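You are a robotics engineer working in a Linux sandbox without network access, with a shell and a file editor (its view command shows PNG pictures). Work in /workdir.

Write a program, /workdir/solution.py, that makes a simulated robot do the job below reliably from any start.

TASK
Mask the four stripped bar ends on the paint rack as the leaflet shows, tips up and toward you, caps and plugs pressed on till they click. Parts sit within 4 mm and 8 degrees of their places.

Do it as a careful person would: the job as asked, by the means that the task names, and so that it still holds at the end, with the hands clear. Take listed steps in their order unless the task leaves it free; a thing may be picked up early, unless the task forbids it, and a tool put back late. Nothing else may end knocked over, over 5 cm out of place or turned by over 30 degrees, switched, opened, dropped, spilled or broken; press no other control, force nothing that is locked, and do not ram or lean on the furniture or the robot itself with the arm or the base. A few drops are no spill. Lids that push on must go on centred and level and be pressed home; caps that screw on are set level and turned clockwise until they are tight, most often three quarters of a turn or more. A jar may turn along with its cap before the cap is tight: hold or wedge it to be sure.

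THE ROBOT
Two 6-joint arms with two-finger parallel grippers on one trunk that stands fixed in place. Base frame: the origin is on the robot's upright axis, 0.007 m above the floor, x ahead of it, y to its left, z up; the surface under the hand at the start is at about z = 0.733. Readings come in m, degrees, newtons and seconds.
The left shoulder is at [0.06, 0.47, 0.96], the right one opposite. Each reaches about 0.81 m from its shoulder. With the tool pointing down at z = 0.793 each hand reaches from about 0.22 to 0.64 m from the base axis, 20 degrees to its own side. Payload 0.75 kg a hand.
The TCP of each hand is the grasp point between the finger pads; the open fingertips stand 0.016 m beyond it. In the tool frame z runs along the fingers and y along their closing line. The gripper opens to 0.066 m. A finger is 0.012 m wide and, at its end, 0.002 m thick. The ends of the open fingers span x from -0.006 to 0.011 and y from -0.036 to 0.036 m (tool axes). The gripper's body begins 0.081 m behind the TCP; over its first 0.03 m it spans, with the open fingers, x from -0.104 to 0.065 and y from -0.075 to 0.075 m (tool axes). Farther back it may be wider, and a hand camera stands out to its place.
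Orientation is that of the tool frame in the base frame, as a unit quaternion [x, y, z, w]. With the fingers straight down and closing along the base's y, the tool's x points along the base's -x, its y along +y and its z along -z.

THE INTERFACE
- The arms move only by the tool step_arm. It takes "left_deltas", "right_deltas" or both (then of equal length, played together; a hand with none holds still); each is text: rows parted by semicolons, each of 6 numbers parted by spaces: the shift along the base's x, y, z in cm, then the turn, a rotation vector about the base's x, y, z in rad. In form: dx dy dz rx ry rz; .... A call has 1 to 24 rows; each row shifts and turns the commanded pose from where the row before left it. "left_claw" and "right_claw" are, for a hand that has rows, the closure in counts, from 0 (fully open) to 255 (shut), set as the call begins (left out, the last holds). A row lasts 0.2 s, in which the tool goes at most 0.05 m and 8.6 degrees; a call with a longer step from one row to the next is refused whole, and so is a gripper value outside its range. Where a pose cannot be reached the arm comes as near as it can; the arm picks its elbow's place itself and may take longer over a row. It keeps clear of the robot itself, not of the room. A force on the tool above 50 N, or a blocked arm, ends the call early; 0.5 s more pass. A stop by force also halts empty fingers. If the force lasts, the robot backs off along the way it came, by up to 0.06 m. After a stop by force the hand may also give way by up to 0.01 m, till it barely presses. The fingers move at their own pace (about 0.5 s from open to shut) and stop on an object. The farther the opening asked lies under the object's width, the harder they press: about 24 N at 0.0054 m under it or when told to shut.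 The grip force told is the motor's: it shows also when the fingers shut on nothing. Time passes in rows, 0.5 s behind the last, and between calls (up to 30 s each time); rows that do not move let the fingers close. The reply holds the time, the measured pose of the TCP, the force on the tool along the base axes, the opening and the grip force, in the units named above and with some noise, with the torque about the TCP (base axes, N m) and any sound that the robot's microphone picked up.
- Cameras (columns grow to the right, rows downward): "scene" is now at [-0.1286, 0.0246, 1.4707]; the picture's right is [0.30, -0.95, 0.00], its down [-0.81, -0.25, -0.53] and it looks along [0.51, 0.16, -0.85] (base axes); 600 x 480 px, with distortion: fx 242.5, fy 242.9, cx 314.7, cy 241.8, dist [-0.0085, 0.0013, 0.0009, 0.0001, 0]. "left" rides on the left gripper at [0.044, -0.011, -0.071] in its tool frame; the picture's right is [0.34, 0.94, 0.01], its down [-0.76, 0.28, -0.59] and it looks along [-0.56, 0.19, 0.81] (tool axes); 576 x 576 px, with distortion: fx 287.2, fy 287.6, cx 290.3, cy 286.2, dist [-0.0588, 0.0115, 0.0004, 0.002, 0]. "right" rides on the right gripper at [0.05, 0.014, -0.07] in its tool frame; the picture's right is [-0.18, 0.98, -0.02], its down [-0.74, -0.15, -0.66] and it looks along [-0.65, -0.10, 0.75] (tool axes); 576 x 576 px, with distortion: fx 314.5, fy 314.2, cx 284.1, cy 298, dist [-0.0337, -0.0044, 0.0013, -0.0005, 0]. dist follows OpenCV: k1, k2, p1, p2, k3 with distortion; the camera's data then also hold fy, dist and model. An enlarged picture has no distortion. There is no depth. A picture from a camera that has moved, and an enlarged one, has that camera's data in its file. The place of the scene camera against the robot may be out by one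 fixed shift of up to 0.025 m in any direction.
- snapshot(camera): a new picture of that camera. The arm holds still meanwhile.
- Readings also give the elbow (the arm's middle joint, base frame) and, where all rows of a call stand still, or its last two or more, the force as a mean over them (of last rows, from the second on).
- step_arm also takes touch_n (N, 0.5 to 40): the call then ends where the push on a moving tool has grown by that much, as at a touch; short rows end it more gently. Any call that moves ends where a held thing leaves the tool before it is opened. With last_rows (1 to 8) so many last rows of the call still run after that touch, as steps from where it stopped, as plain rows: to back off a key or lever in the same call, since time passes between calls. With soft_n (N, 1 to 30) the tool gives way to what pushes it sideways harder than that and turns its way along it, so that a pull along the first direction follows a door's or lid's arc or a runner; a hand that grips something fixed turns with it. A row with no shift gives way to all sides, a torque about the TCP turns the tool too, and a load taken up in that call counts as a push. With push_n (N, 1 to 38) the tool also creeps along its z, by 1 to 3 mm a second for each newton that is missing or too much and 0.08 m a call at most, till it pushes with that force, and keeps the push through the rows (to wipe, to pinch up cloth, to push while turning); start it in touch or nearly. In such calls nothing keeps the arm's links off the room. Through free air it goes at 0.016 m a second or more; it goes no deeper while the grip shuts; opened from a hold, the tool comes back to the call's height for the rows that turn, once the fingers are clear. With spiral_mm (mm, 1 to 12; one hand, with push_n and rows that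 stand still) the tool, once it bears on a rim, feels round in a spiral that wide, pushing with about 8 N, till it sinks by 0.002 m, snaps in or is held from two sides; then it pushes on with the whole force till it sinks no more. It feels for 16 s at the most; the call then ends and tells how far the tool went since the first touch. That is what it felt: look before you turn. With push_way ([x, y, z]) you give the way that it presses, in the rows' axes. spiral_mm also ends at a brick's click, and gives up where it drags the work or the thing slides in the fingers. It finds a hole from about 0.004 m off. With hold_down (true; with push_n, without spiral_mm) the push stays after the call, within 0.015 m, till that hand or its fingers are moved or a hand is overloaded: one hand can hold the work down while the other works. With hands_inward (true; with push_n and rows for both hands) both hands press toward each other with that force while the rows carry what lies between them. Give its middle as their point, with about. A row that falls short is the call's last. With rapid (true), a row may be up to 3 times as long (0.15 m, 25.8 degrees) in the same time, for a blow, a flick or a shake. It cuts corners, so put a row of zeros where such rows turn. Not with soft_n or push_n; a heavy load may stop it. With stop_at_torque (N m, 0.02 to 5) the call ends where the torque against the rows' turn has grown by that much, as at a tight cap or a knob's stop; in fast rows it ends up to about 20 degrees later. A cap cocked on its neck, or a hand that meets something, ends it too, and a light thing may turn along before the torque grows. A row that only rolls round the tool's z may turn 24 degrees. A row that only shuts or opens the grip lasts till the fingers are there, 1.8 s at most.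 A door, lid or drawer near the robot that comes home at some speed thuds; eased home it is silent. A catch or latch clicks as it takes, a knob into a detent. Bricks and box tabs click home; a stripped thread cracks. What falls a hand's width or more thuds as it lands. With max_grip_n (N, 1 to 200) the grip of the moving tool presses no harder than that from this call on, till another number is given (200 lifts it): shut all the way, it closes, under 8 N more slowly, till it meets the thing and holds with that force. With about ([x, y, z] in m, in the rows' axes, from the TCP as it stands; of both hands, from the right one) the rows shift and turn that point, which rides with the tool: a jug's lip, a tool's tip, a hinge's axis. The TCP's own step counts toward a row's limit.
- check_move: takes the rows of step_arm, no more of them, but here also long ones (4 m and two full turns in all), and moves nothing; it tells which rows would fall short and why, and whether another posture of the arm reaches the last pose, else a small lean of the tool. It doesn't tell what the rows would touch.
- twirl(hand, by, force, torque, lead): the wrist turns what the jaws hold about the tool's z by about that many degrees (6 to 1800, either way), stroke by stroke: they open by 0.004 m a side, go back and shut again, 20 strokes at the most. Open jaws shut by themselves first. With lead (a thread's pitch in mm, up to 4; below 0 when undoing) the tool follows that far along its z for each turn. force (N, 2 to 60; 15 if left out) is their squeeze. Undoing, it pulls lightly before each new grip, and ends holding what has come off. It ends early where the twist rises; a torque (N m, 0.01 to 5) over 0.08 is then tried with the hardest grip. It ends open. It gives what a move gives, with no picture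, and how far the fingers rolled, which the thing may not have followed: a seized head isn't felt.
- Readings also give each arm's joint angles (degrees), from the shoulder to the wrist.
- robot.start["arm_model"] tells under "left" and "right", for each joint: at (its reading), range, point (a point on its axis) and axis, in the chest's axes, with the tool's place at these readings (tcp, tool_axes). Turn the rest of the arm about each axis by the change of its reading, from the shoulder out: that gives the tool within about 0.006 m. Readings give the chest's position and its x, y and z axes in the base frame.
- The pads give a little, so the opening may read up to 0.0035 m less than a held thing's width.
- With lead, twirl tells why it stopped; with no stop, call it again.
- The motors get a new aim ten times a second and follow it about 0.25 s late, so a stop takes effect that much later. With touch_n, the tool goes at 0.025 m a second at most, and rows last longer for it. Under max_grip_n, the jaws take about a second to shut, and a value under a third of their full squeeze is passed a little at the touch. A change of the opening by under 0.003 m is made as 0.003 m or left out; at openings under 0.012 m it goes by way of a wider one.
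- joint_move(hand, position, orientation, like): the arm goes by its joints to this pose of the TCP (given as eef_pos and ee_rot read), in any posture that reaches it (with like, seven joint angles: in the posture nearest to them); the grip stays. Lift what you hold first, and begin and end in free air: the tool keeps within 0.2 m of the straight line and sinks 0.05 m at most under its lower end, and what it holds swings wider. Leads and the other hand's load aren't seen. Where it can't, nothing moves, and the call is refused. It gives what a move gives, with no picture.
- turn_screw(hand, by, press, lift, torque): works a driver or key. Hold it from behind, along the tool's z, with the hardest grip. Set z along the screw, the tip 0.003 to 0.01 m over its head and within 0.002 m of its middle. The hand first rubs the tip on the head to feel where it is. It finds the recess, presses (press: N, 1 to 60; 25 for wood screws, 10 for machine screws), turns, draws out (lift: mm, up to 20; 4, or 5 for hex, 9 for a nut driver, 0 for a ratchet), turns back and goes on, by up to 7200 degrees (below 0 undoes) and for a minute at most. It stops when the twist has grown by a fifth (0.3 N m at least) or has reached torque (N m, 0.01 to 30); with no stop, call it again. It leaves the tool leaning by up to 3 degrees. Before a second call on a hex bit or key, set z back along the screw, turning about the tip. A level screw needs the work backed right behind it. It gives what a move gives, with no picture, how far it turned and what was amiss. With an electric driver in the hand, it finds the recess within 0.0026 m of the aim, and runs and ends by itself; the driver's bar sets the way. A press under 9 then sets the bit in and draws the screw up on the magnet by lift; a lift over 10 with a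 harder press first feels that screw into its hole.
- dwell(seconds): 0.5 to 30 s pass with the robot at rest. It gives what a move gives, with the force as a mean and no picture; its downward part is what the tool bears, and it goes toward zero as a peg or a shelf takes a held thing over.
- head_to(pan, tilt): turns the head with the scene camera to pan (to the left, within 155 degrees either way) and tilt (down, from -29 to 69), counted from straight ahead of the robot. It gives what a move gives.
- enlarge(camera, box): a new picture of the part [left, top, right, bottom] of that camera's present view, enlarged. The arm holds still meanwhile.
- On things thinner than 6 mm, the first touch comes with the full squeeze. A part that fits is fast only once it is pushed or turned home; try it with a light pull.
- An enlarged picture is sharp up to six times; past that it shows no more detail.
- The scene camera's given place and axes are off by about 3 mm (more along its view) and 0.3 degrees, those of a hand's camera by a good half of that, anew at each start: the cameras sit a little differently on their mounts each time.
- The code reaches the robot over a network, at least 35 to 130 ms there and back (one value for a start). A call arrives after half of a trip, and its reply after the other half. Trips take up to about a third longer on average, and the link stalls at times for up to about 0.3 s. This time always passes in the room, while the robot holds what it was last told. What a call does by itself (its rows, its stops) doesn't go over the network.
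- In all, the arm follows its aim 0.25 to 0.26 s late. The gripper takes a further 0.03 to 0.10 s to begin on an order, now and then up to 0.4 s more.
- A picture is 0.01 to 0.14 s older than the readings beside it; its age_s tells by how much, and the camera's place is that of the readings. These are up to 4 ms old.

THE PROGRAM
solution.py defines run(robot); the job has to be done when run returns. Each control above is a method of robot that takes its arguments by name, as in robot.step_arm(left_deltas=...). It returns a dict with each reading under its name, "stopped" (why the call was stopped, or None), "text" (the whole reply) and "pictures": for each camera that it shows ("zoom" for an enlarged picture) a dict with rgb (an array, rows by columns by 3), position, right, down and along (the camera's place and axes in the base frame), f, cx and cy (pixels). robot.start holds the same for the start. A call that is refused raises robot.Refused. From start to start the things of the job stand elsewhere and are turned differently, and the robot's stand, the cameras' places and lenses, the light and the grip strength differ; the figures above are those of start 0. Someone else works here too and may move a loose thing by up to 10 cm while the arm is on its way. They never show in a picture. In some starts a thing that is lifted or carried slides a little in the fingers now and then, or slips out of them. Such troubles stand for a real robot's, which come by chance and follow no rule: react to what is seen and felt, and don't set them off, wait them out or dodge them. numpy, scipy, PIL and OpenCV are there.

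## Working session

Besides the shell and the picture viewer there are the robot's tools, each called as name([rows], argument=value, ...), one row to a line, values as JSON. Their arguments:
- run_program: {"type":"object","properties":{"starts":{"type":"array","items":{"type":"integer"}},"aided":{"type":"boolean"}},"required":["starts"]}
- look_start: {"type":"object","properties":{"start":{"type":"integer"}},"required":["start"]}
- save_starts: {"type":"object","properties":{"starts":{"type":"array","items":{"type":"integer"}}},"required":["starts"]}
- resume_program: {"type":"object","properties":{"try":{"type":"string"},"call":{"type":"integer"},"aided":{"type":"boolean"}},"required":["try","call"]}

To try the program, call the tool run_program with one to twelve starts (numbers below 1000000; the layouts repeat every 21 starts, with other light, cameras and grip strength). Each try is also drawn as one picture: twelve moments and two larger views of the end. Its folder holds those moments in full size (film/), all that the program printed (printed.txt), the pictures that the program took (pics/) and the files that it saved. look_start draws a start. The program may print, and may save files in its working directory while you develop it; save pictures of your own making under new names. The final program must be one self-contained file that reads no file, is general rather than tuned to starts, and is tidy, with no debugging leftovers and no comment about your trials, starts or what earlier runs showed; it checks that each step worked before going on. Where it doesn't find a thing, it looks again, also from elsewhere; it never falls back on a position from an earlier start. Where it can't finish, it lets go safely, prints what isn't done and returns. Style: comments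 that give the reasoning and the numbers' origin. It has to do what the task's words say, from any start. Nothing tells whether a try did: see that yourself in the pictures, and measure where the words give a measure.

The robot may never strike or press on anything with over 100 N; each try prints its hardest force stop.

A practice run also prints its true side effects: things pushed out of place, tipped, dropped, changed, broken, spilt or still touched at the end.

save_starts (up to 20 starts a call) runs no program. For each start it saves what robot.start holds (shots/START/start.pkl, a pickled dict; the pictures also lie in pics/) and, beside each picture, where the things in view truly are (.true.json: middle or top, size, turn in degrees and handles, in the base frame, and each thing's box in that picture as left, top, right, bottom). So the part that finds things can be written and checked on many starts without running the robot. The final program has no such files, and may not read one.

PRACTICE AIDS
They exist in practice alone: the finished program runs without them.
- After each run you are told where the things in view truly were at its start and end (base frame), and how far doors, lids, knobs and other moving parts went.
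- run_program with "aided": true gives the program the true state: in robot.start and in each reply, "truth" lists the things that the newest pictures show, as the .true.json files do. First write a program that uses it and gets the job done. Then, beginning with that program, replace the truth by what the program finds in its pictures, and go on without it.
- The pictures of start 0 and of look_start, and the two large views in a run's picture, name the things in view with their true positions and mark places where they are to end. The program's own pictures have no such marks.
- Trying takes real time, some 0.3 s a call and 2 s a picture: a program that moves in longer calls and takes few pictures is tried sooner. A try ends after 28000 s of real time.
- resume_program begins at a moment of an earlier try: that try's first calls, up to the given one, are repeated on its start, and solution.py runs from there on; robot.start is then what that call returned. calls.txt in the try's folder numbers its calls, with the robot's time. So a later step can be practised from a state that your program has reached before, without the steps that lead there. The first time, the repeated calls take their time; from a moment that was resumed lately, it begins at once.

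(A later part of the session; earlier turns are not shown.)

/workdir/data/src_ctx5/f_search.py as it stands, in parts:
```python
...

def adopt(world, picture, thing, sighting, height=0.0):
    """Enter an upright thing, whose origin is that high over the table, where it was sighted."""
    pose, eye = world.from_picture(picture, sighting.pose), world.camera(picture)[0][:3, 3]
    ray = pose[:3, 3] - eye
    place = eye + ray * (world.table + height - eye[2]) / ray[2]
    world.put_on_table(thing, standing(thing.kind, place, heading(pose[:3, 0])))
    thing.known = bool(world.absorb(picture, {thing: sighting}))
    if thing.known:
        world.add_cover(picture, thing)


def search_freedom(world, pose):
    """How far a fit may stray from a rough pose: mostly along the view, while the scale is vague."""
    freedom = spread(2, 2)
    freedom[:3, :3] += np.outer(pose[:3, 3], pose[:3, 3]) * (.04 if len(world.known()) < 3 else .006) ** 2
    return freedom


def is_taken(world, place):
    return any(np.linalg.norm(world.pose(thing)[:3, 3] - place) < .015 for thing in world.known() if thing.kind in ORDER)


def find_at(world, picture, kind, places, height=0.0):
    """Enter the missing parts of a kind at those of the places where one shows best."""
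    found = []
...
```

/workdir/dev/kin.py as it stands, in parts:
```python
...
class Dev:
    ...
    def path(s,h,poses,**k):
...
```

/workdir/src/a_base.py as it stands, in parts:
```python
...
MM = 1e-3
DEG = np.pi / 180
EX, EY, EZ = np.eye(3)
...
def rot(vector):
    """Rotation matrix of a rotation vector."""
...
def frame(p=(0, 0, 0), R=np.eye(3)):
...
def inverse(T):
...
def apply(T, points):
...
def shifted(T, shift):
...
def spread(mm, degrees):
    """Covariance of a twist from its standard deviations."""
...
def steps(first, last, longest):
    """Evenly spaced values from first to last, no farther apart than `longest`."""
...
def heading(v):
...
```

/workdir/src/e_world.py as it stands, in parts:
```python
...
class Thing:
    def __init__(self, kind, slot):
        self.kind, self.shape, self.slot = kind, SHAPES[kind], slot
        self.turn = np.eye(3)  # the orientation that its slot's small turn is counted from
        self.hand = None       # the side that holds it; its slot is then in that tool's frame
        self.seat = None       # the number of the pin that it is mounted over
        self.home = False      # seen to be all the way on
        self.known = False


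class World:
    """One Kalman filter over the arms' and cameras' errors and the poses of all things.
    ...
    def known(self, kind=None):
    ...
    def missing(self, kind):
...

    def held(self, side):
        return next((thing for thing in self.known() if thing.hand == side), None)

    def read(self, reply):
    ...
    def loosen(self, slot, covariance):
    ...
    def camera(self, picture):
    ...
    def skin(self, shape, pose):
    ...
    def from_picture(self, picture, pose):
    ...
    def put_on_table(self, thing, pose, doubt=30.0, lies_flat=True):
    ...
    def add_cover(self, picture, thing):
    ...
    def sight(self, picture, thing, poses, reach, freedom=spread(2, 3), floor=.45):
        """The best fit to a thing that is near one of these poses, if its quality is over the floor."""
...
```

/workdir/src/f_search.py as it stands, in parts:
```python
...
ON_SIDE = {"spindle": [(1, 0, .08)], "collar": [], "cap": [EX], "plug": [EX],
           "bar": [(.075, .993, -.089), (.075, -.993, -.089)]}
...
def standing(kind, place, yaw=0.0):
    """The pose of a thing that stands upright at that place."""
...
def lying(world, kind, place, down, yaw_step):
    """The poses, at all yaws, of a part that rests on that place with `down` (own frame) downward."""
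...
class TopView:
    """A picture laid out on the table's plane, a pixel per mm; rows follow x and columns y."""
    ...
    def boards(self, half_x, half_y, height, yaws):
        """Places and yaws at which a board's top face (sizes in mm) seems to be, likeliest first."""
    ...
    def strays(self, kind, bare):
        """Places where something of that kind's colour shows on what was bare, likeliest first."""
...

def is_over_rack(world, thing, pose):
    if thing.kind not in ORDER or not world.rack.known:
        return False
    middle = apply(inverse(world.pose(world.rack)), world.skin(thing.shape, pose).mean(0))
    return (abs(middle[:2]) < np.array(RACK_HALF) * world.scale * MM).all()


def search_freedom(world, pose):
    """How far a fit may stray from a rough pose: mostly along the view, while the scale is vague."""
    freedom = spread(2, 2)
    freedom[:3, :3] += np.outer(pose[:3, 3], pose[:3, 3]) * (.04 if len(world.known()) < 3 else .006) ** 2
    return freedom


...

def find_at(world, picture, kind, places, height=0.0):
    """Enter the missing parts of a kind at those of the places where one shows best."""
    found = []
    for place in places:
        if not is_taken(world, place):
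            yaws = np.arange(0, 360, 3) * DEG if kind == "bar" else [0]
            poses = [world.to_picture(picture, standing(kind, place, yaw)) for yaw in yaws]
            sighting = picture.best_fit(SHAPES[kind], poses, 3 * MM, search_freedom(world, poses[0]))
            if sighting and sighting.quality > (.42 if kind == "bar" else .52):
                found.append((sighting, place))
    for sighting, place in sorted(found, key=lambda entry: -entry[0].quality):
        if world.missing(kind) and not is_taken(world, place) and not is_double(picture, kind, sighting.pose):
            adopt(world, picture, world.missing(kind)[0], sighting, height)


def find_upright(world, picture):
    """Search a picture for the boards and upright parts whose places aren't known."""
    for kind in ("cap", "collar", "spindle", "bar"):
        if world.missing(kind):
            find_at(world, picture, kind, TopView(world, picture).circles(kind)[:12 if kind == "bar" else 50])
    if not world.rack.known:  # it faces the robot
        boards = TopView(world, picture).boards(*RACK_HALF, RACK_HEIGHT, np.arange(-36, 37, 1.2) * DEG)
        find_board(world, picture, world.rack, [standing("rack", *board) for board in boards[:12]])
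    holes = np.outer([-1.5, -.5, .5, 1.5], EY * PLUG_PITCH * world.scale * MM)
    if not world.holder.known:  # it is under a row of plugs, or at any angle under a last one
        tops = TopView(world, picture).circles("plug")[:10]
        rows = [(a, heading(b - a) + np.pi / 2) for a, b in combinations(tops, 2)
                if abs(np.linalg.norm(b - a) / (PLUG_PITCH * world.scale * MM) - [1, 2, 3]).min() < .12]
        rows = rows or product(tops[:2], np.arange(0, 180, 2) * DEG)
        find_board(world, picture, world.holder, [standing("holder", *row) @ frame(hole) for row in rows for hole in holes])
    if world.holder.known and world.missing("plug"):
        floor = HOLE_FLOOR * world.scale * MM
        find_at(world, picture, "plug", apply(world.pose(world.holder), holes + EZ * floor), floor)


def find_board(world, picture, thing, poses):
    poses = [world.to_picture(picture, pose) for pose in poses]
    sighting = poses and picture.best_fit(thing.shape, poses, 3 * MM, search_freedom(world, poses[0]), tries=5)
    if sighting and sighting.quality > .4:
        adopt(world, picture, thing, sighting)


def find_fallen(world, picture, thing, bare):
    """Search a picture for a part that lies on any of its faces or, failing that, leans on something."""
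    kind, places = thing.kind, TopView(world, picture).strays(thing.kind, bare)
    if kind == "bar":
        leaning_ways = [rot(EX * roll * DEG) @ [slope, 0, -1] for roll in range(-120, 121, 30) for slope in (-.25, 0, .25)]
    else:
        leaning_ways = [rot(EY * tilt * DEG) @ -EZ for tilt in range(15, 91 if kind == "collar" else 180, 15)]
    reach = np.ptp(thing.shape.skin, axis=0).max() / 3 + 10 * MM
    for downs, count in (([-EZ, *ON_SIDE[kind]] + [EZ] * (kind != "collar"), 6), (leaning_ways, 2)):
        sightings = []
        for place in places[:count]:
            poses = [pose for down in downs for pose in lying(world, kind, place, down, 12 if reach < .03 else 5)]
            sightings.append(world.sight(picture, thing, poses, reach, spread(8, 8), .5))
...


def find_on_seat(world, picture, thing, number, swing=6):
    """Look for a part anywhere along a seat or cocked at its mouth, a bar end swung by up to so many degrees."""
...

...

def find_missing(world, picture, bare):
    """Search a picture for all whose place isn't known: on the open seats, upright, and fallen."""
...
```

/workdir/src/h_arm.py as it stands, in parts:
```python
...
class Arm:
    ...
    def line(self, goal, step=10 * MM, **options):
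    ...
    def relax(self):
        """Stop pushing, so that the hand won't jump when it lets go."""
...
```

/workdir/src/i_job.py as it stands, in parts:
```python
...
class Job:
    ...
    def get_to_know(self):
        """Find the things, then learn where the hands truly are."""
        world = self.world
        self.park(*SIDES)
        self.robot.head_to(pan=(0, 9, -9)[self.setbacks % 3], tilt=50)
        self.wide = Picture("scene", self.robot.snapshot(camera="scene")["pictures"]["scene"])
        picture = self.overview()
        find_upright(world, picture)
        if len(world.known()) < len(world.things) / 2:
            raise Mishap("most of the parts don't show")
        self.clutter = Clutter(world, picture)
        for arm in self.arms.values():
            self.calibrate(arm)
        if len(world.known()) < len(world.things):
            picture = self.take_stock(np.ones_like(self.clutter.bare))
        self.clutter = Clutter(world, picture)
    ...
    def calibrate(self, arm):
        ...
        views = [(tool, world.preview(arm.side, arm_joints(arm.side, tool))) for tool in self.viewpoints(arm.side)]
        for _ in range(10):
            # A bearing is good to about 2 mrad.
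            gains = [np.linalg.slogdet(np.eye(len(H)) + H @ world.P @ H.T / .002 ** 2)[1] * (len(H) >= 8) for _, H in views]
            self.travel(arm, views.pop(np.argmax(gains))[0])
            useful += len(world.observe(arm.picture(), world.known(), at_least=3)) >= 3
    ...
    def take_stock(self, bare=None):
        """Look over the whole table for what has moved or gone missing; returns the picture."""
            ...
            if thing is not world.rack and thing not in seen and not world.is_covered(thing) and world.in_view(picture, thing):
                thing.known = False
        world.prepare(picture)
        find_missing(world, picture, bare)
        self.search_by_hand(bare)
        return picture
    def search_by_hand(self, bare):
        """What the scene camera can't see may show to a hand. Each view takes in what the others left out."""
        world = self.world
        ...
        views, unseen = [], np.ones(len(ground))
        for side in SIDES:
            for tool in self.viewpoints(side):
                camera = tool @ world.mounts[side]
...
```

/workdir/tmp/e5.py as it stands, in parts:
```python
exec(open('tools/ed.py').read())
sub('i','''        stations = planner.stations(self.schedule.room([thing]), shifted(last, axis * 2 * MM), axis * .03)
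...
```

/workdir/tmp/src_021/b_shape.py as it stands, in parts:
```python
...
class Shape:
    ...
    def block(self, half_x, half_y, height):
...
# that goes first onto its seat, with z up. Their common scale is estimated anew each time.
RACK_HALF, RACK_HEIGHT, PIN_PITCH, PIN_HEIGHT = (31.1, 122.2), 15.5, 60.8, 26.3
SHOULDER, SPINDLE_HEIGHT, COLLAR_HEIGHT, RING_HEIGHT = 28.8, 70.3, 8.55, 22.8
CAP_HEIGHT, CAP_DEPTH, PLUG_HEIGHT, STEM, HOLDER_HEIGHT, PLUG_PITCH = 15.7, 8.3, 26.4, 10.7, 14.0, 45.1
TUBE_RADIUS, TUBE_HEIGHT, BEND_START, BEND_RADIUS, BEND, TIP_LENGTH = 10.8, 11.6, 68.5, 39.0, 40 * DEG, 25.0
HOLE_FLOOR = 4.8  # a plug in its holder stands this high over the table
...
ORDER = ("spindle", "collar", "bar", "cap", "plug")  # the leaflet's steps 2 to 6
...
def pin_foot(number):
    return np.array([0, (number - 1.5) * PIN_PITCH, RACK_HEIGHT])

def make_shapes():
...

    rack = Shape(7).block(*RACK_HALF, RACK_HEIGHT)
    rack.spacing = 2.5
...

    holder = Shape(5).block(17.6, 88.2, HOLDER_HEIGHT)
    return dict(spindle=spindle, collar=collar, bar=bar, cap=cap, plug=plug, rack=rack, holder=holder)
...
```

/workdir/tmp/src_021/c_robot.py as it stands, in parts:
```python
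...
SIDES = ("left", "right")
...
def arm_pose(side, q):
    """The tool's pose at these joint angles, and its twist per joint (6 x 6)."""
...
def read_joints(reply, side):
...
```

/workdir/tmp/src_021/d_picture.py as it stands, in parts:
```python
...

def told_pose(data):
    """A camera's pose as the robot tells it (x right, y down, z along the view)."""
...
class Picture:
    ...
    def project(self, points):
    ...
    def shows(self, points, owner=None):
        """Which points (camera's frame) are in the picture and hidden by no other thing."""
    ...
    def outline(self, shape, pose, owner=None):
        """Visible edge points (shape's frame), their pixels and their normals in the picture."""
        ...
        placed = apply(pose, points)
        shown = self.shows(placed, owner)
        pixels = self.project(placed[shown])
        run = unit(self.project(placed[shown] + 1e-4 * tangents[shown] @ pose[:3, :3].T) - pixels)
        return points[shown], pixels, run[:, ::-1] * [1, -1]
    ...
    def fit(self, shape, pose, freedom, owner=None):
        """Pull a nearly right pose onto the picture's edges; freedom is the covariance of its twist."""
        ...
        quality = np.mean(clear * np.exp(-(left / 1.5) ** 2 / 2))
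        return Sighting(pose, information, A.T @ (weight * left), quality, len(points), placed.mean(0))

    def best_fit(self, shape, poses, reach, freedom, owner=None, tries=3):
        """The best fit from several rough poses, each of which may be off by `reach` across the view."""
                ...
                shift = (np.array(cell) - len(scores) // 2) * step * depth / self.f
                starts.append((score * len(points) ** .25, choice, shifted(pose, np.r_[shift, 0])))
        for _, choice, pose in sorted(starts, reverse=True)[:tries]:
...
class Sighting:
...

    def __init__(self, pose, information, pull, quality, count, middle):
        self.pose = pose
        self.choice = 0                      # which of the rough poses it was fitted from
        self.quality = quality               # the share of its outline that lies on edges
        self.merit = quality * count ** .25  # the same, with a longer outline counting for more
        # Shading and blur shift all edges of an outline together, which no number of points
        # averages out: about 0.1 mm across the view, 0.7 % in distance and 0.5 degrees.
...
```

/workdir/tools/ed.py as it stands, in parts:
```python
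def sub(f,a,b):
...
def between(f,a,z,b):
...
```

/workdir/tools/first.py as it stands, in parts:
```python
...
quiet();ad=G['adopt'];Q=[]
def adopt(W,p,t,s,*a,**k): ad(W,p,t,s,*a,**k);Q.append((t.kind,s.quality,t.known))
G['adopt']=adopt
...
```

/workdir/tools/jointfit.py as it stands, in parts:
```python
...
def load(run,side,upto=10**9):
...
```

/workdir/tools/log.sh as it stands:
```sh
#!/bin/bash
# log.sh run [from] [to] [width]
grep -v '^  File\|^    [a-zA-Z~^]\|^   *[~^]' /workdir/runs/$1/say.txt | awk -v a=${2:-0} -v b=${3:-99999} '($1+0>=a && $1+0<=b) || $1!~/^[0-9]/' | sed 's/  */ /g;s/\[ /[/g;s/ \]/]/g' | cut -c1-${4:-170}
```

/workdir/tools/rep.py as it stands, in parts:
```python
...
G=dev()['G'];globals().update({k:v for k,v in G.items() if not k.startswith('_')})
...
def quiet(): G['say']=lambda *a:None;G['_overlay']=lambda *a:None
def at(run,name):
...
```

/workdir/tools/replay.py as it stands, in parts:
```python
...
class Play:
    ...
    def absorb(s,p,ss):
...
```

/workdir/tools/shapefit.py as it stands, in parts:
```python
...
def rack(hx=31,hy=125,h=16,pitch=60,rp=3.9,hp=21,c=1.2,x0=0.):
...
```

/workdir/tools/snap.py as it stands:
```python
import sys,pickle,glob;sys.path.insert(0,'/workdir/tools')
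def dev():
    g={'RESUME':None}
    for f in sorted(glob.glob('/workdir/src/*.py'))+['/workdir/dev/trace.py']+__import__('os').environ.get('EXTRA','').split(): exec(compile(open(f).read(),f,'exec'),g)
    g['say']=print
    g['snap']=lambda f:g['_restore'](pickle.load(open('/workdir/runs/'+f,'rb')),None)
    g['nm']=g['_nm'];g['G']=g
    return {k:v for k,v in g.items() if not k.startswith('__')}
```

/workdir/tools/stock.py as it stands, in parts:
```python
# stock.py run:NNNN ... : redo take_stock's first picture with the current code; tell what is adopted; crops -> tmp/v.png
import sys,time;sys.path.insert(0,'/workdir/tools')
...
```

```bash
cd /workdir && export OMP_NUM_THREADS=1 && cat > tmp/t.py <<'EOF'
import sys,glob,pickle,re;sys.path.insert(0,'tools')
from snap import *;globals().update(dev())
W=[]
for f in sorted(glob.glob('runs/02*/log.pkl')):
    for i,(n,k,r) in enumerate(pickle.load(open(f,'rb'))):
        if n!='step_arm': continue
        s='left' if 'left_deltas' in k else 'right';q=read_joints(r,s);T=arm_pose(s,q)[0];w=T[:3,3]-.2*T[:3,2];W.append(np.r_[w,T[:3,3]])
        if 'out of reach' in r['text']: print(f[5:-8],i+1,re.search(r'\(row[^)]*\)',r['text'])[0][:110],'tcp',T[:3,3].round(3),'wrist',w.round(3),'q',(q/DEG).round())
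W=np.array(W);r=np.hypot(W[:,0],W[:,1]);o=np.argsort(r);print(np.unique(W[o[:60]].round(2),axis=0)[:12]);print(np.unique(W[W[:,0]<.16].round(1),axis=0))
EOF
python tmp/t.py;  python tools/mont.py tmp/v.png 4 0.5 runs/027_start300/o0207.jpg runs/027_start300/o0214.jpg runs/027_start309/o0283.jpg runs/027_start309/o0287.jpg
```

```text
021_start13 268 (row 15: the arm can't take that pose from this posture; short by 0.008 m and 2.0 degrees) tcp [ 0.517 -0.179  0.892] wrist [ 0.39  -0.261  1.023] q [ 32.  21. 110.  22.   0.  -7.]
021_start17 320 (row 15: the arm can't take that pose from this posture; short by 0.033 m and 7.0 degrees) tcp [ 0.543 -0.293  0.882] wrist [ 0.407 -0.342  1.02 ] q [ 20.  18. 115. -39.   0.  20.]
025_start207 560 (row 15: the arm can't take that pose from this posture; short by 0.014 m and 4.0 degrees) tcp [ 0.559 -0.161  0.936] wrist [ 0.417 -0.247  1.048] q [ 32.  23. 101. -47.   1.  37.]
025_start212 124 (row 12: the arm can't take that pose from this posture; short by 0.008 m and 3.0 degrees) tcp [ 0.564 -0.06   0.85 ] wrist [ 0.438 -0.162  0.968] q [ 39.  42.  84. -37.   0. -67.]
027_start302 44 (row 17: the arm can't take that pose from this posture; short by 0.011 m and 3.0 degrees) tcp [ 0.461 -0.088  0.839] wrist [ 0.359 -0.186  0.981] q [ 44.  29. 105.  27.   0. -15.]
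027_start309 152 (row 23: the arm can't take that pose from this posture; short by 0.015 m and 4.0 degrees) tcp [ 0.555 -0.029  0.913] wrist [ 0.427 -0.144  1.016] q [ 42.  37.  82.  14.   2. -51.]
027_start309 298 (row 7: the arm would meet the robot's body; short by 0.004 m and 0.0 degrees) tcp [ 0.299 -0.269  0.771] wrist [ 0.154 -0.242  0.906] q [ 68.  27. 142. -91.  46. 163.]
[[ 0.15 -0.08  0.91  0.29 -0.09  0.77]
 [ 0.15 -0.08  0.92  0.29 -0.09  0.77]
 [ 0.15 -0.08  0.94  0.29 -0.09  0.79]
 [ 0.15 -0.08  0.96  0.29 -0.09  0.81]
 [ 0.15 -0.08  0.97  0.29 -0.09  0.83]
 [ 0.2  -0.07  1.09  0.27 -0.05  0.91]
 [ 0.2  -0.07  1.09  0.28 -0.06  0.91]
 [ 0.2  -0.07  1.1   0.28 -0.06  0.91]
 [ 0.2  -0.07  1.1   0.28 -0.05  0.92]
 [ 0.2  -0.05  1.1   0.27 -0.06  0.91]
 [ 0.2  -0.05  1.1   0.28 -0.06  0.91]
 [ 0.2  -0.05  1.1   0.28 -0.06  0.92]]
[[ 0.1 -0.1  0.9  0.3 -0.1  0.8]
 [ 0.2 -0.2  0.9  0.3 -0.3  0.8]
 [ 0.2 -0.1  0.9  0.3 -0.1  0.8]
 [ 0.2 -0.1  1.   0.3 -0.1  0.8]]
```

View /workdir/tmp/v.png

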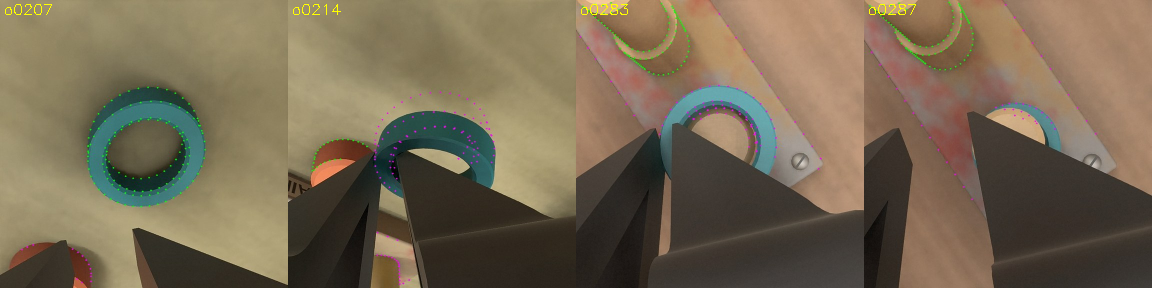

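```bash
cd /workdir && export OMP_NUM_THREADS=1 && cp -r src tmp/src_027 && cat tools/ed.py && cat > tmp/e.py <<'EOF'
exec(open('tools/ed.py').read())
# ---- search
between('f','def adopt(','def is_over_rack(','''def adopt(world, picture, thing, sighting, height=0.0):
    """Enter a thing on its line of sight, where it rests that high over the table or on the rack.

    Its size in the picture tells its height to about a cm. If it shows much higher, it is caught there.
    """
    pose, eye = world.from_picture(picture, sighting.pose), world.camera(picture)[0][:3, 3]
    top = RACK_HEIGHT * world.scale * MM
    if is_over_rack(world, thing, pose, 30) and world.skin(thing.shape, pose)[:, 2].min() > world.table + top + 12 * MM:
        world.put(thing, pose, spread(30, 6))
    else:
        upright = thing.kind not in ORDER or pose[2, 2] > np.cos(10 * DEG)
        if upright:
            pose = standing(thing.kind, pose[:3, 3], heading(pose[:3, 0]))
        lowest = (world.skin(thing.shape, pose)[:, 2].min() if thing.kind in ORDER else pose[2, 3]) - world.table
        ray = pose[:3, 3] - eye
        low, high = (shifted(pose, ray * (level - lowest) / ray[2]) for level in (height, top))
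        on_rack = is_over_rack(world, thing, high) and (is_over_rack(world, thing, low) or lowest > top / 2)
        world.put_on_table(thing, high if on_rack else low, lies_flat=upright)
    thing.known = bool(world.absorb(picture, {thing: sighting}))
    if thing.known:
        world.add_cover(picture, thing)


''')
EOF
grep -n "def between" -A4 tools/ed.py >/dev/null; tools/log.sh 027_start302 455 506 150 | grep -v "travel\|settle\| see \| line " | sed 's/wob.*|/|/;s/wob.*//'
```

```text
def sub(f,a,b):
    import glob
    f=glob.glob('/workdir/src/'+f+'_*.py')[0] if len(f)==1 else f
    s=open(f).read();assert s.count(a)==1,(f,a,s.count(a));open(f,'w').write(s.replace(a,b))
def between(f,a,z,b):
    import glob
    f=glob.glob('/workdir/src/'+f+'_*.py')[0] if len(f)==1 else f
    s=open(f).read();assert s.count(a)==1,(f,a,s.count(a));i=s.index(a);j=s.index(z,i+1) if z else len(s);open(f,'w').write(s[:i]+b+s[j:])
 462 790.2 slide 20.3/1.4 17.4/2.3 17.4/2.6 17.1/2.4* 16.1/2.4* 15.3/2.5* 14.7/2.5* 13.9/2.8*
 464 792.4 grip 32.5 F [-1.2 -1.3 2.8] w 32.5/0.1
 466 795.0 sight bar3 q 0.60 #43/95 [0.8 -0.7 17.1] [1.1 2.7 -1.]
 466 795.0 inspect bar3 proud 16.4 home False owed 0 skew [-1.0]
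 466 795.0 reseat bar3
 468 797.0 sight bar3 q 0.72 #9/18 [-0.2 -0.1 1.2] [-0.4 0.4 0.1]
 472 803.7 grip 19.6 F [-8.4 -7.7 0.2] w 21.8/12.3
 482 820.1 slide 14.0/0.5 12.9/0.3 12.8/0.5 12.8/0.9* 11.8/1.2* 11.6/1.4* 10.7/1.6* 10.1/1.5* 9.7/1.5*
 484 822.3 grip 32.5 F [3.8 3.5 3.8] w 32.9/0.0
 486 824.7 sight bar3 q 0.76 #24/95 [0.1 -0.1 -4.] [0.1 -1.4 -1.2]
 486 824.7 inspect bar3 proud 13.7 home False owed 0 skew [-1.8]
 486 824.7 reseat bar3
 488 826.8 sight bar3 q 0.73 #9/18 [0.1 -0.1 0.1] [0.1 0.5 0.1]
 491 832.4 grip 19.6 F [-11.9 -10.5 0.9] w 22.0/11.6
 503 849.5 slide 15.6/1.2 13.0/1.3* 11.7/1.4* 10.4/1.0* 9.5/1.5* 8.2/1.4* 2.0/1.3* 1.1/1.2* 1.1/1.3* 1.1/1.4* 0.5/1.6*
 505 851.8 grip 32.5 F [7.4 6.9 2.6] w 33.0/0.0
```

```bash
cd /workdir && export OMP_NUM_THREADS=1 && grep -n "RACK_HALF\|HOLDER_HEIGHT\|is_over_rack" src/*.py tools/mock.py | cut -c1-140; cat > tmp/e.py <<'EOF'
exec(open('tools/ed.py').read())
sub('b','''RACK_HALF, RACK_HEIGHT, PIN_PITCH, PIN_HEIGHT = (31.1, 122.2), 15.5, 60.8, 26.3
''','''BOARDS = {"rack": (31.1, 122.2, 15.5), "holder": (17.6, 88.2, 14.0)}  # half depth, half width, height
PIN_PITCH, PIN_HEIGHT = 60.8, 26.3
''')
sub('b','STEM, HOLDER_HEIGHT, PLUG_PITCH = 15.7, 8.3, 26.4, 10.7, 14.0, 45.1','STEM, PLUG_PITCH = 15.7, 8.3, 26.4, 10.7, 45.1')
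sub('b','PIN_PITCH, RACK_HEIGHT])','PIN_PITCH, BOARDS["rack"][2]])')
sub('b','block(*RACK_HALF, RACK_HEIGHT)','block(*BOARDS["rack"])')
sub('b','block(17.6, 88.2, HOLDER_HEIGHT)','block(*BOARDS["holder"])')
sub('f','boards(*RACK_HALF, RACK_HEIGHT, ','boards(*BOARDS["rack"], ')
between('f','def adopt(','def search_freedom(','''def clearance(world, points):
    """How high these points are over the table and the boards."""
    gap = points[:, 2].min() - world.table
    for board in world.known("rack") + world.known("holder"):
        local, size = apply(inverse(world.pose(board)), points), np.array(BOARDS[board.kind]) * world.scale * MM
        gap = (local[(abs(local[:, :2]) < size[:2] - 2.5 * MM).all(1), 2] - size[2]).min(initial=gap)
    return gap


def adopt(world, picture, thing, sighting, height=None):
    """Enter a thing where its line of sight has it that high over the table, or else at rest on something."""
    pose, eye = world.from_picture(picture, sighting.pose), world.camera(picture)[0][:3, 3]
    upright = thing.kind in BOARDS or pose[2, 2] > np.cos(10 * DEG)
    if upright:
        pose = standing(thing.kind, pose[:3, 3], heading(pose[:3, 0]))
    skin, ray = world.skin(thing.shape, pose), (pose[:3, 3] - eye) / (pose[2, 3] - eye[2])
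    if height is None:
        lift = min(world.table - skin[:, 2].min() + steps(0, 18, .4) * MM,
                   key=lambda lift: abs(clearance(world, skin + ray * lift)) + .1 * abs(lift))
    else:
        lift = world.table + height - pose[2, 3]
    # Its size in the picture tells its height to about 7 mm. What shows far higher is caught on other things.
    caught = not upright and lift < -16 * MM
    world.put_on_table(thing, pose if caught else shifted(pose, ray * lift), lies_flat=upright)
    world.loosen(thing.slot, spread(7 * caught, 0))
    thing.known = bool(world.absorb(picture, {thing: sighting}))
    if thing.known:
        world.add_cover(picture, thing)


''')
sub('f','''def find_at(world, picture, kind, places, height=0.0):''','''def find_at(world, picture, kind, places, floor, height=None):''')
sub('f','''sighting.quality > (.42 if kind == "bar" else .52):''','''sighting.quality > floor:''')
sub('f','''def find_upright(world, picture):
    """Search a picture for the boards and upright parts whose places aren't known."""''','''def find_upright(world, picture, floor=.52):
    """Search a picture for the boards and upright parts whose places aren't known.

    A part's true outline fits with a quality of 0.55 to 0.9, a wrong one with up to about 0.5.
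    """''')
sub('f','''[:12 if kind == "bar" else 50])''','''[:12 if kind == "bar" else 50], floor)''')
sub('f','''        floor = HOLE_FLOOR * world.scale * MM
        find_at(world, picture, "plug", apply(world.pose(world.holder), holes + EZ * floor), floor)''','''        height = HOLE_FLOOR * world.scale * MM
        find_at(world, picture, "plug", apply(world.pose(world.holder), holes + EZ * height), floor, height)''')
sub('f','''        adopt(world, picture, thing, sighting)


def find_fallen''','''        adopt(world, picture, thing, sighting, 0)


def find_fallen''')
between('f','def find_fallen(','def find_on_seat(','''def polished(picture, thing, sighting):
    """A fit reaches only 2 mm far. So try turns and distances round it, till nothing better turns up."""
    turns = [rot(np.multiply(turn, DEG)) for turn in product((-13, 0, 13), (-13, 0, 13), (-4, 0, 4))]
    while True:
        middle = apply(sighting.pose, thing.shape.skin.mean(0))
        poses = [frame(middle * distance, turn) @ frame(-middle) @ sighting.pose for turn in turns for distance in (.97, 1, 1.03)]
        better = picture.best_fit(thing.shape, poses, 4 * MM, spread(8, 8), thing, tries=6)
        if not better or better.merit < 1.02 * sighting.merit:
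            return sighting
        sighting = better


def find_fallen(world, picture, thing, bare, floor):
    """Search a picture for a part that lies on any of its faces or, failing that, leans on something."""
    kind, places = thing.kind, TopView(world, picture).strays(thing.kind, bare)
    if kind == "bar":
        leaning_ways = [rot(EX * roll * DEG) @ [slope, 0, -1] for roll in range(-120, 121, 30) for slope in (-.3, 0, .3, .6)]
    else:
        leaning_ways = [rot(EY * tilt * DEG) @ -EZ for tilt in range(15, 91 if kind == "collar" else 180, 15)]
    reach, sightings = np.ptp(thing.shape.skin, axis=0).max() / 3 + 10 * MM, []
    for downs, count in (([-EZ, *ON_SIDE[kind]] + [EZ] * (kind != "collar"), 6), (leaning_ways, 2)):
        for place in places[:count]:
            poses = [pose for down in downs for pose in lying(world, kind, place, down, 12 if reach < .03 else 5)]
            sightings += filter(None, [world.sight(picture, thing, poses, reach, spread(8, 8), .4)])
        if any(sighting.quality > .65 for sighting in sightings):
            break
    sightings.sort(key=lambda sighting: -sighting.merit)
    if kind == "bar":
        sightings = [polished(picture, thing, sighting) for sighting in sightings[:3]]
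    best = max(sightings, key=lambda sighting: sighting.merit, default=None)
    if best and best.quality > floor:
        adopt(world, picture, thing, best)


''')
sub('f','def find_missing(world, picture, bare):','def find_missing(world, picture, bare, floor):')
sub('f','''    find_upright(world, picture)
    for kind in ORDER:
        for thing in world.missing(kind):
            find_fallen(world, picture, thing, bare)''','''    find_upright(world, picture, max(floor, .52))
    for kind in ORDER:
        for thing in world.missing(kind):
            find_fallen(world, picture, thing, bare, floor)''')
sub('i','''        find_missing(world, picture, bare)
        self.search_by_hand(bare)''','''        find_missing(world, picture, bare, .6)
        self.search_by_hand(bare)''')
between('i','''        """What the scene camera can't see may show''','''        for side in SIDES:
            for tool in self.viewpoints''','''        """What the scene camera can't see may show to a hand, most likely near where it last was.

        Each view takes in what the others left out, and makes do with a poorer fit.
        """
        world = self.world
        lost = [thing.last_place for thing in world.things if not thing.known]
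        if not lost:
            return
        ground = np.array(list(product(np.arange(.22, .75, .03), np.arange(-.5, .51, .03), [world.table])))
        views, unseen = [], 1 + 30 * np.exp(-cKDTree(lost).query(ground[:, :2])[0] / .07)
''')
sub('i','''        for _ in range(10):
            side, tool, shown = max(views, key=lambda view: view[2] @ unseen)
            unseen *= 1 - shown
''','''        for floor in np.linspace(.58, .5, 10):
            side, tool, shown = views.pop(np.argmax([view[2] @ unseen for view in views]))
            unseen *= 1 - .8 * shown
''')
sub('i','''            find_missing(world, picture, bare)
            if len''','''            find_missing(world, picture, bare, floor)
            if len''')
sub('i','''            picture = self.take_stock(np.ones_like(self.clutter.bare))''','''            # A part that wasn't found is one of the patches of clutter that are under 5 cm wide.
            picture = self.take_stock(cv2.morphologyEx(self.clutter.bare, cv2.MORPH_CLOSE, np.ones((13, 13))))''')
sub('e','''        self.known = False

''','''        self.known = False
        self.last_place = np.zeros(2)  # where it was when it went missing

''')
sub('e','''    def held(self, side):''','''    def lose(self, thing):
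        thing.known, thing.last_place = False, self.pose(thing)[:2, 3]

    def held(self, side):''')
import re
f='src/i_job.py';s=open(f).read();print(s.count('thing.known = False'));open(f,'w').write(s.replace('thing.known = False','world.lose(thing)'))
sub('i','''        for arm in self.arms.values():
            arm.relax()
            thing = self.world.held(arm.side)''','''        world = self.world
        for arm in self.arms.values():
            arm.relax()
            thing = world.held(arm.side)''')
EOF
python tmp/e.py; python tools/stock.py 300:497 301:97 302:67 302:415 302:424 304:133 304:419 309:106 309:353 309:805 310:852 300:618 304:522 2>&1 | tr '\n' ' ' | sed 's/  */ /g;s/\[ /[/g;s/ \]/]/g;s/missing \[\] //g;s/ \(3[01][0-9]:\)/\n\1/g'; ls data/rep/027_start30[04] | grep take_stock | tr '\n' ' ' | sed 's/take_stock//g;s/.pkl//g'
```

```text
src/b_shape.py:102:RACK_HALF, RACK_HEIGHT, PIN_PITCH, PIN_HEIGHT = (31.1, 122.2), 15.5, 60.8, 26.3
src/b_shape.py:104:CAP_HEIGHT, CAP_DEPTH, PLUG_HEIGHT, STEM, HOLDER_HEIGHT, PLUG_PITCH = 15.7, 8.3, 26.4, 10.7, 14.0, 45.1
src/b_shape.py:147:    rack = Shape(7).block(*RACK_HALF, RACK_HEIGHT)
src/b_shape.py:153:    holder = Shape(5).block(17.6, 88.2, HOLDER_HEIGHT)
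src/f_search.py:144:    on_rack = is_over_rack(world, thing, high) and (is_over_rack(world, thing, low) or lowest > top / 2)
src/f_search.py:151:def is_over_rack(world, thing, pose):
src/f_search.py:155:    return (abs(middle[:2]) < np.array(RACK_HALF) * world.scale * MM).all()
src/f_search.py:190:        boards = TopView(world, picture).boards(*RACK_HALF, RACK_HEIGHT, np.arange(-36, 37, 1.2) * DEG)
3
300:497 bar1 q 0.75 m 2.89 known 1 [0.604 -0.163 0.77] x [-0.97 -0.01 -0.25] z [-0.25 0.18 0.95] 45.6s
301:97 spindle2 q 0.75 m 2.57 known 1 [0.543 0.07 0.752] x [-0.01 0.08 -1.] z [0.13 -0.99 -0.08] 2.6s
302:67 spindle2 q 0.80 m 2.80 known 1 [0.476 -0.015 0.754] x [0.04 0.06 -1.] z [-0.6 -0.8 -0.08] 3.0s
302:415 bar2 q 0.79 m 2.79 known 1 [0.796 -0.189 0.797] x [-0.98 0.14 -0.14] z [0.12 -0.13 -0.98] 16.9s
302:424 bar2 q 0.78 m 2.77 known 1 [0.796 -0.189 0.798] x [-0.98 0.14 -0.14] z [0.12 -0.14 -0.98] 17.4s
304:133 spindle2 q 0.72 m 2.54 known 1 [0.416 0.201 0.76] x [0.08 -0.05 -1.] z [-0.83 0.55 -0.09] 2.7s
304:419 bar3 q 0.93 m 2.82 known 1 [0.588 -0.034 0.775] x [-0.61 -0.72 0.32] z [0.76 -0.65 -0.04] 40.4s
309:106 spindle0 q 0.65 m 2.32 known 1 [0.603 -0.321 0.755] x [0.07 -0.04 -1.] z [-0.88 0.47 -0.08] 3.1s
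309:353 bar2 q 0.82 m 3.18 known 1 [0.534 0.174 0.741] x [-0.92 -0.39 -0.02] z [-0.01 -0.01 1.] 7.3s
309:805 plug3 q 0.68 m 2.11 known 1 [0.34 -0.092 0.745] x [1. 0. 0.] z [-0. 0. 1.] 1.2s
310:852 plug0 q 0.68 m 2.20 known 1 [0.336 0.037 0.746] x [1. -0. 0.] z [-0. -0. 1.] 1.5s Traceback (most recent call last): File "/workdir/tools/stock.py", line 9, in <module> run,n=a.split(':');run=run if '_' in run else '027_start'+run;J,args=at(run,'take_stock%04d'%int(n));W=J.world;print(a);t0=time.time();got.clear();p=J.take_stock();print(' missing',[nm(t) for t in W.things if not t.known],'%.1fs'%(time.time()-t0)) ~~^^^^^^^^^^^^^^^^^^^^^^^^^^^^^ File "/workdir/tools/rep.py", line 9, in at f='/workdir/data/rep/%s/%s.pkl'%(run,name);S=pickle.load(open(f if os.path.exists(f) else '/workdir/runs/%s/%s.pkl'%(run,name),'rb'));J=G['_restore'](S,Play(run,S['n'])) ~~~~^^^^^^^^^^^^^^^^^^^^^^^^^^^^^^^^^^^^^^^^^^^^^^^^^^^^^^^^^^^^^^^^^^^^^^^ FileNotFoundError: [Errno 2] No such file or directory: '/workdir/runs/027_start300/take_stock0618.pkl' 0048 0197 0217 0416 0453 0497 0581 0589 0595 0601 0607 0613 0619 0133 0167 0240 0260 0312 0330 0419 0485 0493 0499 0505 0511 0517 0523 
```

```bash
cd /workdir && export OMP_NUM_THREADS=1 && cat > tmp/t.py <<'EOF'
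import sys,time;sys.path.insert(0,'/workdir/tools')
from rep import *
quiet();crops=[];Job.search_by_hand=lambda *a:None
def crop(p,t,s,tag):
    im=np.pad(p.rgb[:,:,::-1],((200,200),(200,200),(0,0))).copy();px=p.outline(t.shape,s.pose,t)[1]+200
    for u in px: cv2.circle(im,tuple(int(a) for a in u*16),10,(0,255,0),-1,cv2.LINE_AA,4)
    u,v=px.mean(0).astype(int);c=im[v-110:v+110,u-100:u+100].copy();cv2.putText(c,'%s q%.2f m%.2f n%d/%d'%(tag,s.quality,s.merit,len(px),len(t.shape.outline(inverse(s.pose)[:3,3])[0])),(2,12),0,.4,(0,255,255));crops.append(c)
po=G['polished']
def polished(p,t,s): crop(p,t,s,'a');s=po(p,t,s);crop(p,t,s,'b');return s
G['polished']=polished;st=TopView.strays
def strays(v,k,b): r=st(v,k,b);print(np.array(r)[:6,:2].round(2).tolist());return r
TopView.strays=strays
for run,n in(('302',415),('304',419),('300',497)):
    J,_=at('027_start'+run,'take_stock%04d'%n);J.take_stock()
cv2.imwrite('/workdir/tmp/v.png',np.vstack([np.hstack(crops[i:i+6]) for i in range(0,len(crops),6)]))
EOF
python tmp/t.py
```

```text
[[0.57, -0.27], [0.51, -0.27], [0.63, -0.42], [0.78, -0.13], [0.3, 0.42], [0.3, 0.37]]
[[0.68, -0.09], [0.6, -0.1], [0.57, -0.13], [0.35, 0.35], [0.34, 0.41], [0.62, 0.53]]
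[[0.54, -0.16], [0.59, -0.16], [0.36, 0.36], [0.35, 0.3], [0.66, -0.17], [0.5, -0.16]]
```

View /workdir/tmp/v.png

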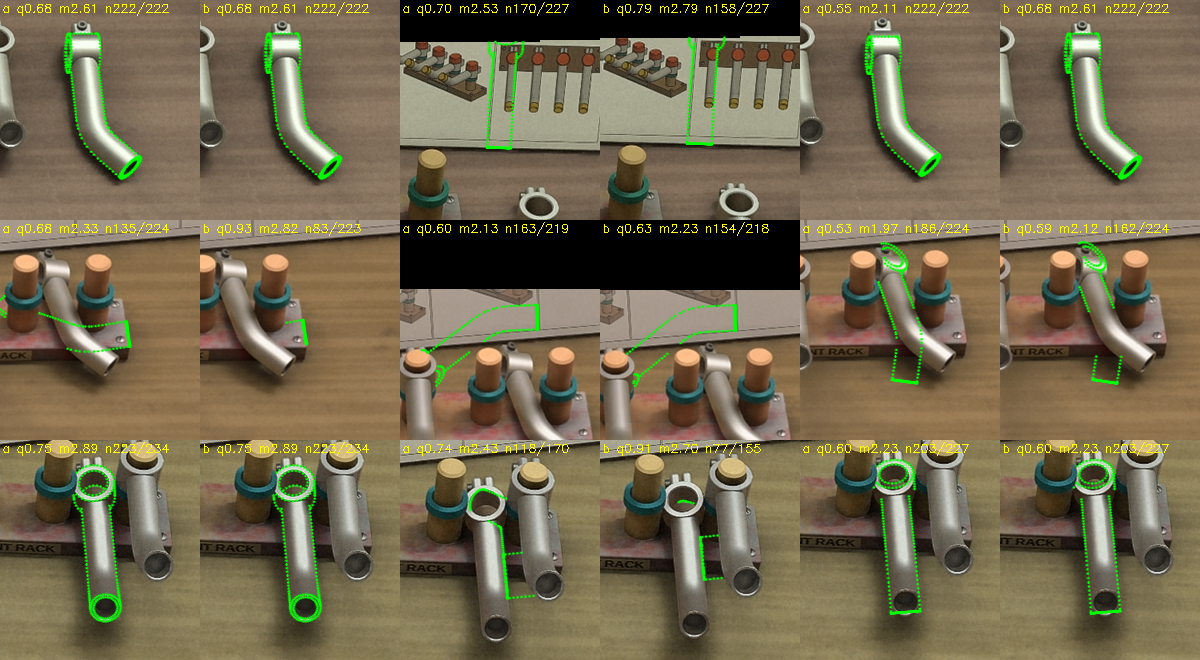

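```bash
cd /workdir && export OMP_NUM_THREADS=1 && cat > tmp/e.py <<'EOF'
exec(open('tools/ed.py').read())
sub('d','''        shown = self.shows(placed, owner)
        pixels = self.project(placed[shown])
''','''        shown = np.flatnonzero(self.shows(placed, owner))
        if owner and not owner.known:
            # A circle seen edge on piles its points on one line. In a search, any straight edge would pass for it.
            cells = np.round(placed[shown, :2] / placed[shown, 2:] * pose[2, 3] / (2.4 * MM))
            shown = shown[np.unique(cells @ [1, 1e4], return_index=True)[1]]
        pixels = self.project(placed[shown])
''')
sub('d','''starts.append((score * len(points) ** .25, choice''','''starts.append((merit(score, len(points), owner), choice''')
sub('d','''A.T @ (weight * left), quality, len(points), placed.mean(0))''','''A.T @ (weight * left), quality, merit(quality, len(points), owner), placed.mean(0))''')
sub('d','''pull, quality, count, middle):
        self.pose = pose
        self.choice = 0                      # which of the rough poses it was fitted from
        self.quality = quality               # the share of its outline that lies on edges
        self.merit = quality * count ** .25  # the same, with a longer outline counting for more
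''','''pull, quality, merit, middle):
        self.pose, self.merit = pose, merit
        self.quality = quality  # the share of its outline that lies on edges
        self.choice = 0         # which of the rough poses it was fitted from
''')
sub('d','''def told_pose(data):''','''def merit_of(quality, count, owner):
    """A longer outline counts for more; all the more in a search, where a fit could hide behind other things."""
    return quality * count ** (.6 if owner and not owner.known else .25)


def told_pose(data):''')
sub('d','starts.append((merit(','starts.append((merit_of(');sub('d','quality, merit(quality','quality, merit_of(quality')
sub('f','12 if reach < .03 else 5)]','12 if reach < .03 else 6)]')
EOF
python tmp/e.py; time python tmp/t.py
```

```text
[[0.57, -0.27], [0.51, -0.27], [0.63, -0.42], [0.78, -0.13], [0.3, 0.42], [0.3, 0.37]]
[[0.68, -0.09], [0.6, -0.1], [0.57, -0.13], [0.35, 0.35], [0.34, 0.41], [0.62, 0.53]]
[[0.54, -0.16], [0.59, -0.16], [0.36, 0.36], [0.35, 0.3], [0.66, -0.17], [0.5, -0.16]]
real	1m1.763s
user	0m59.940s
sys	0m0.787s
```

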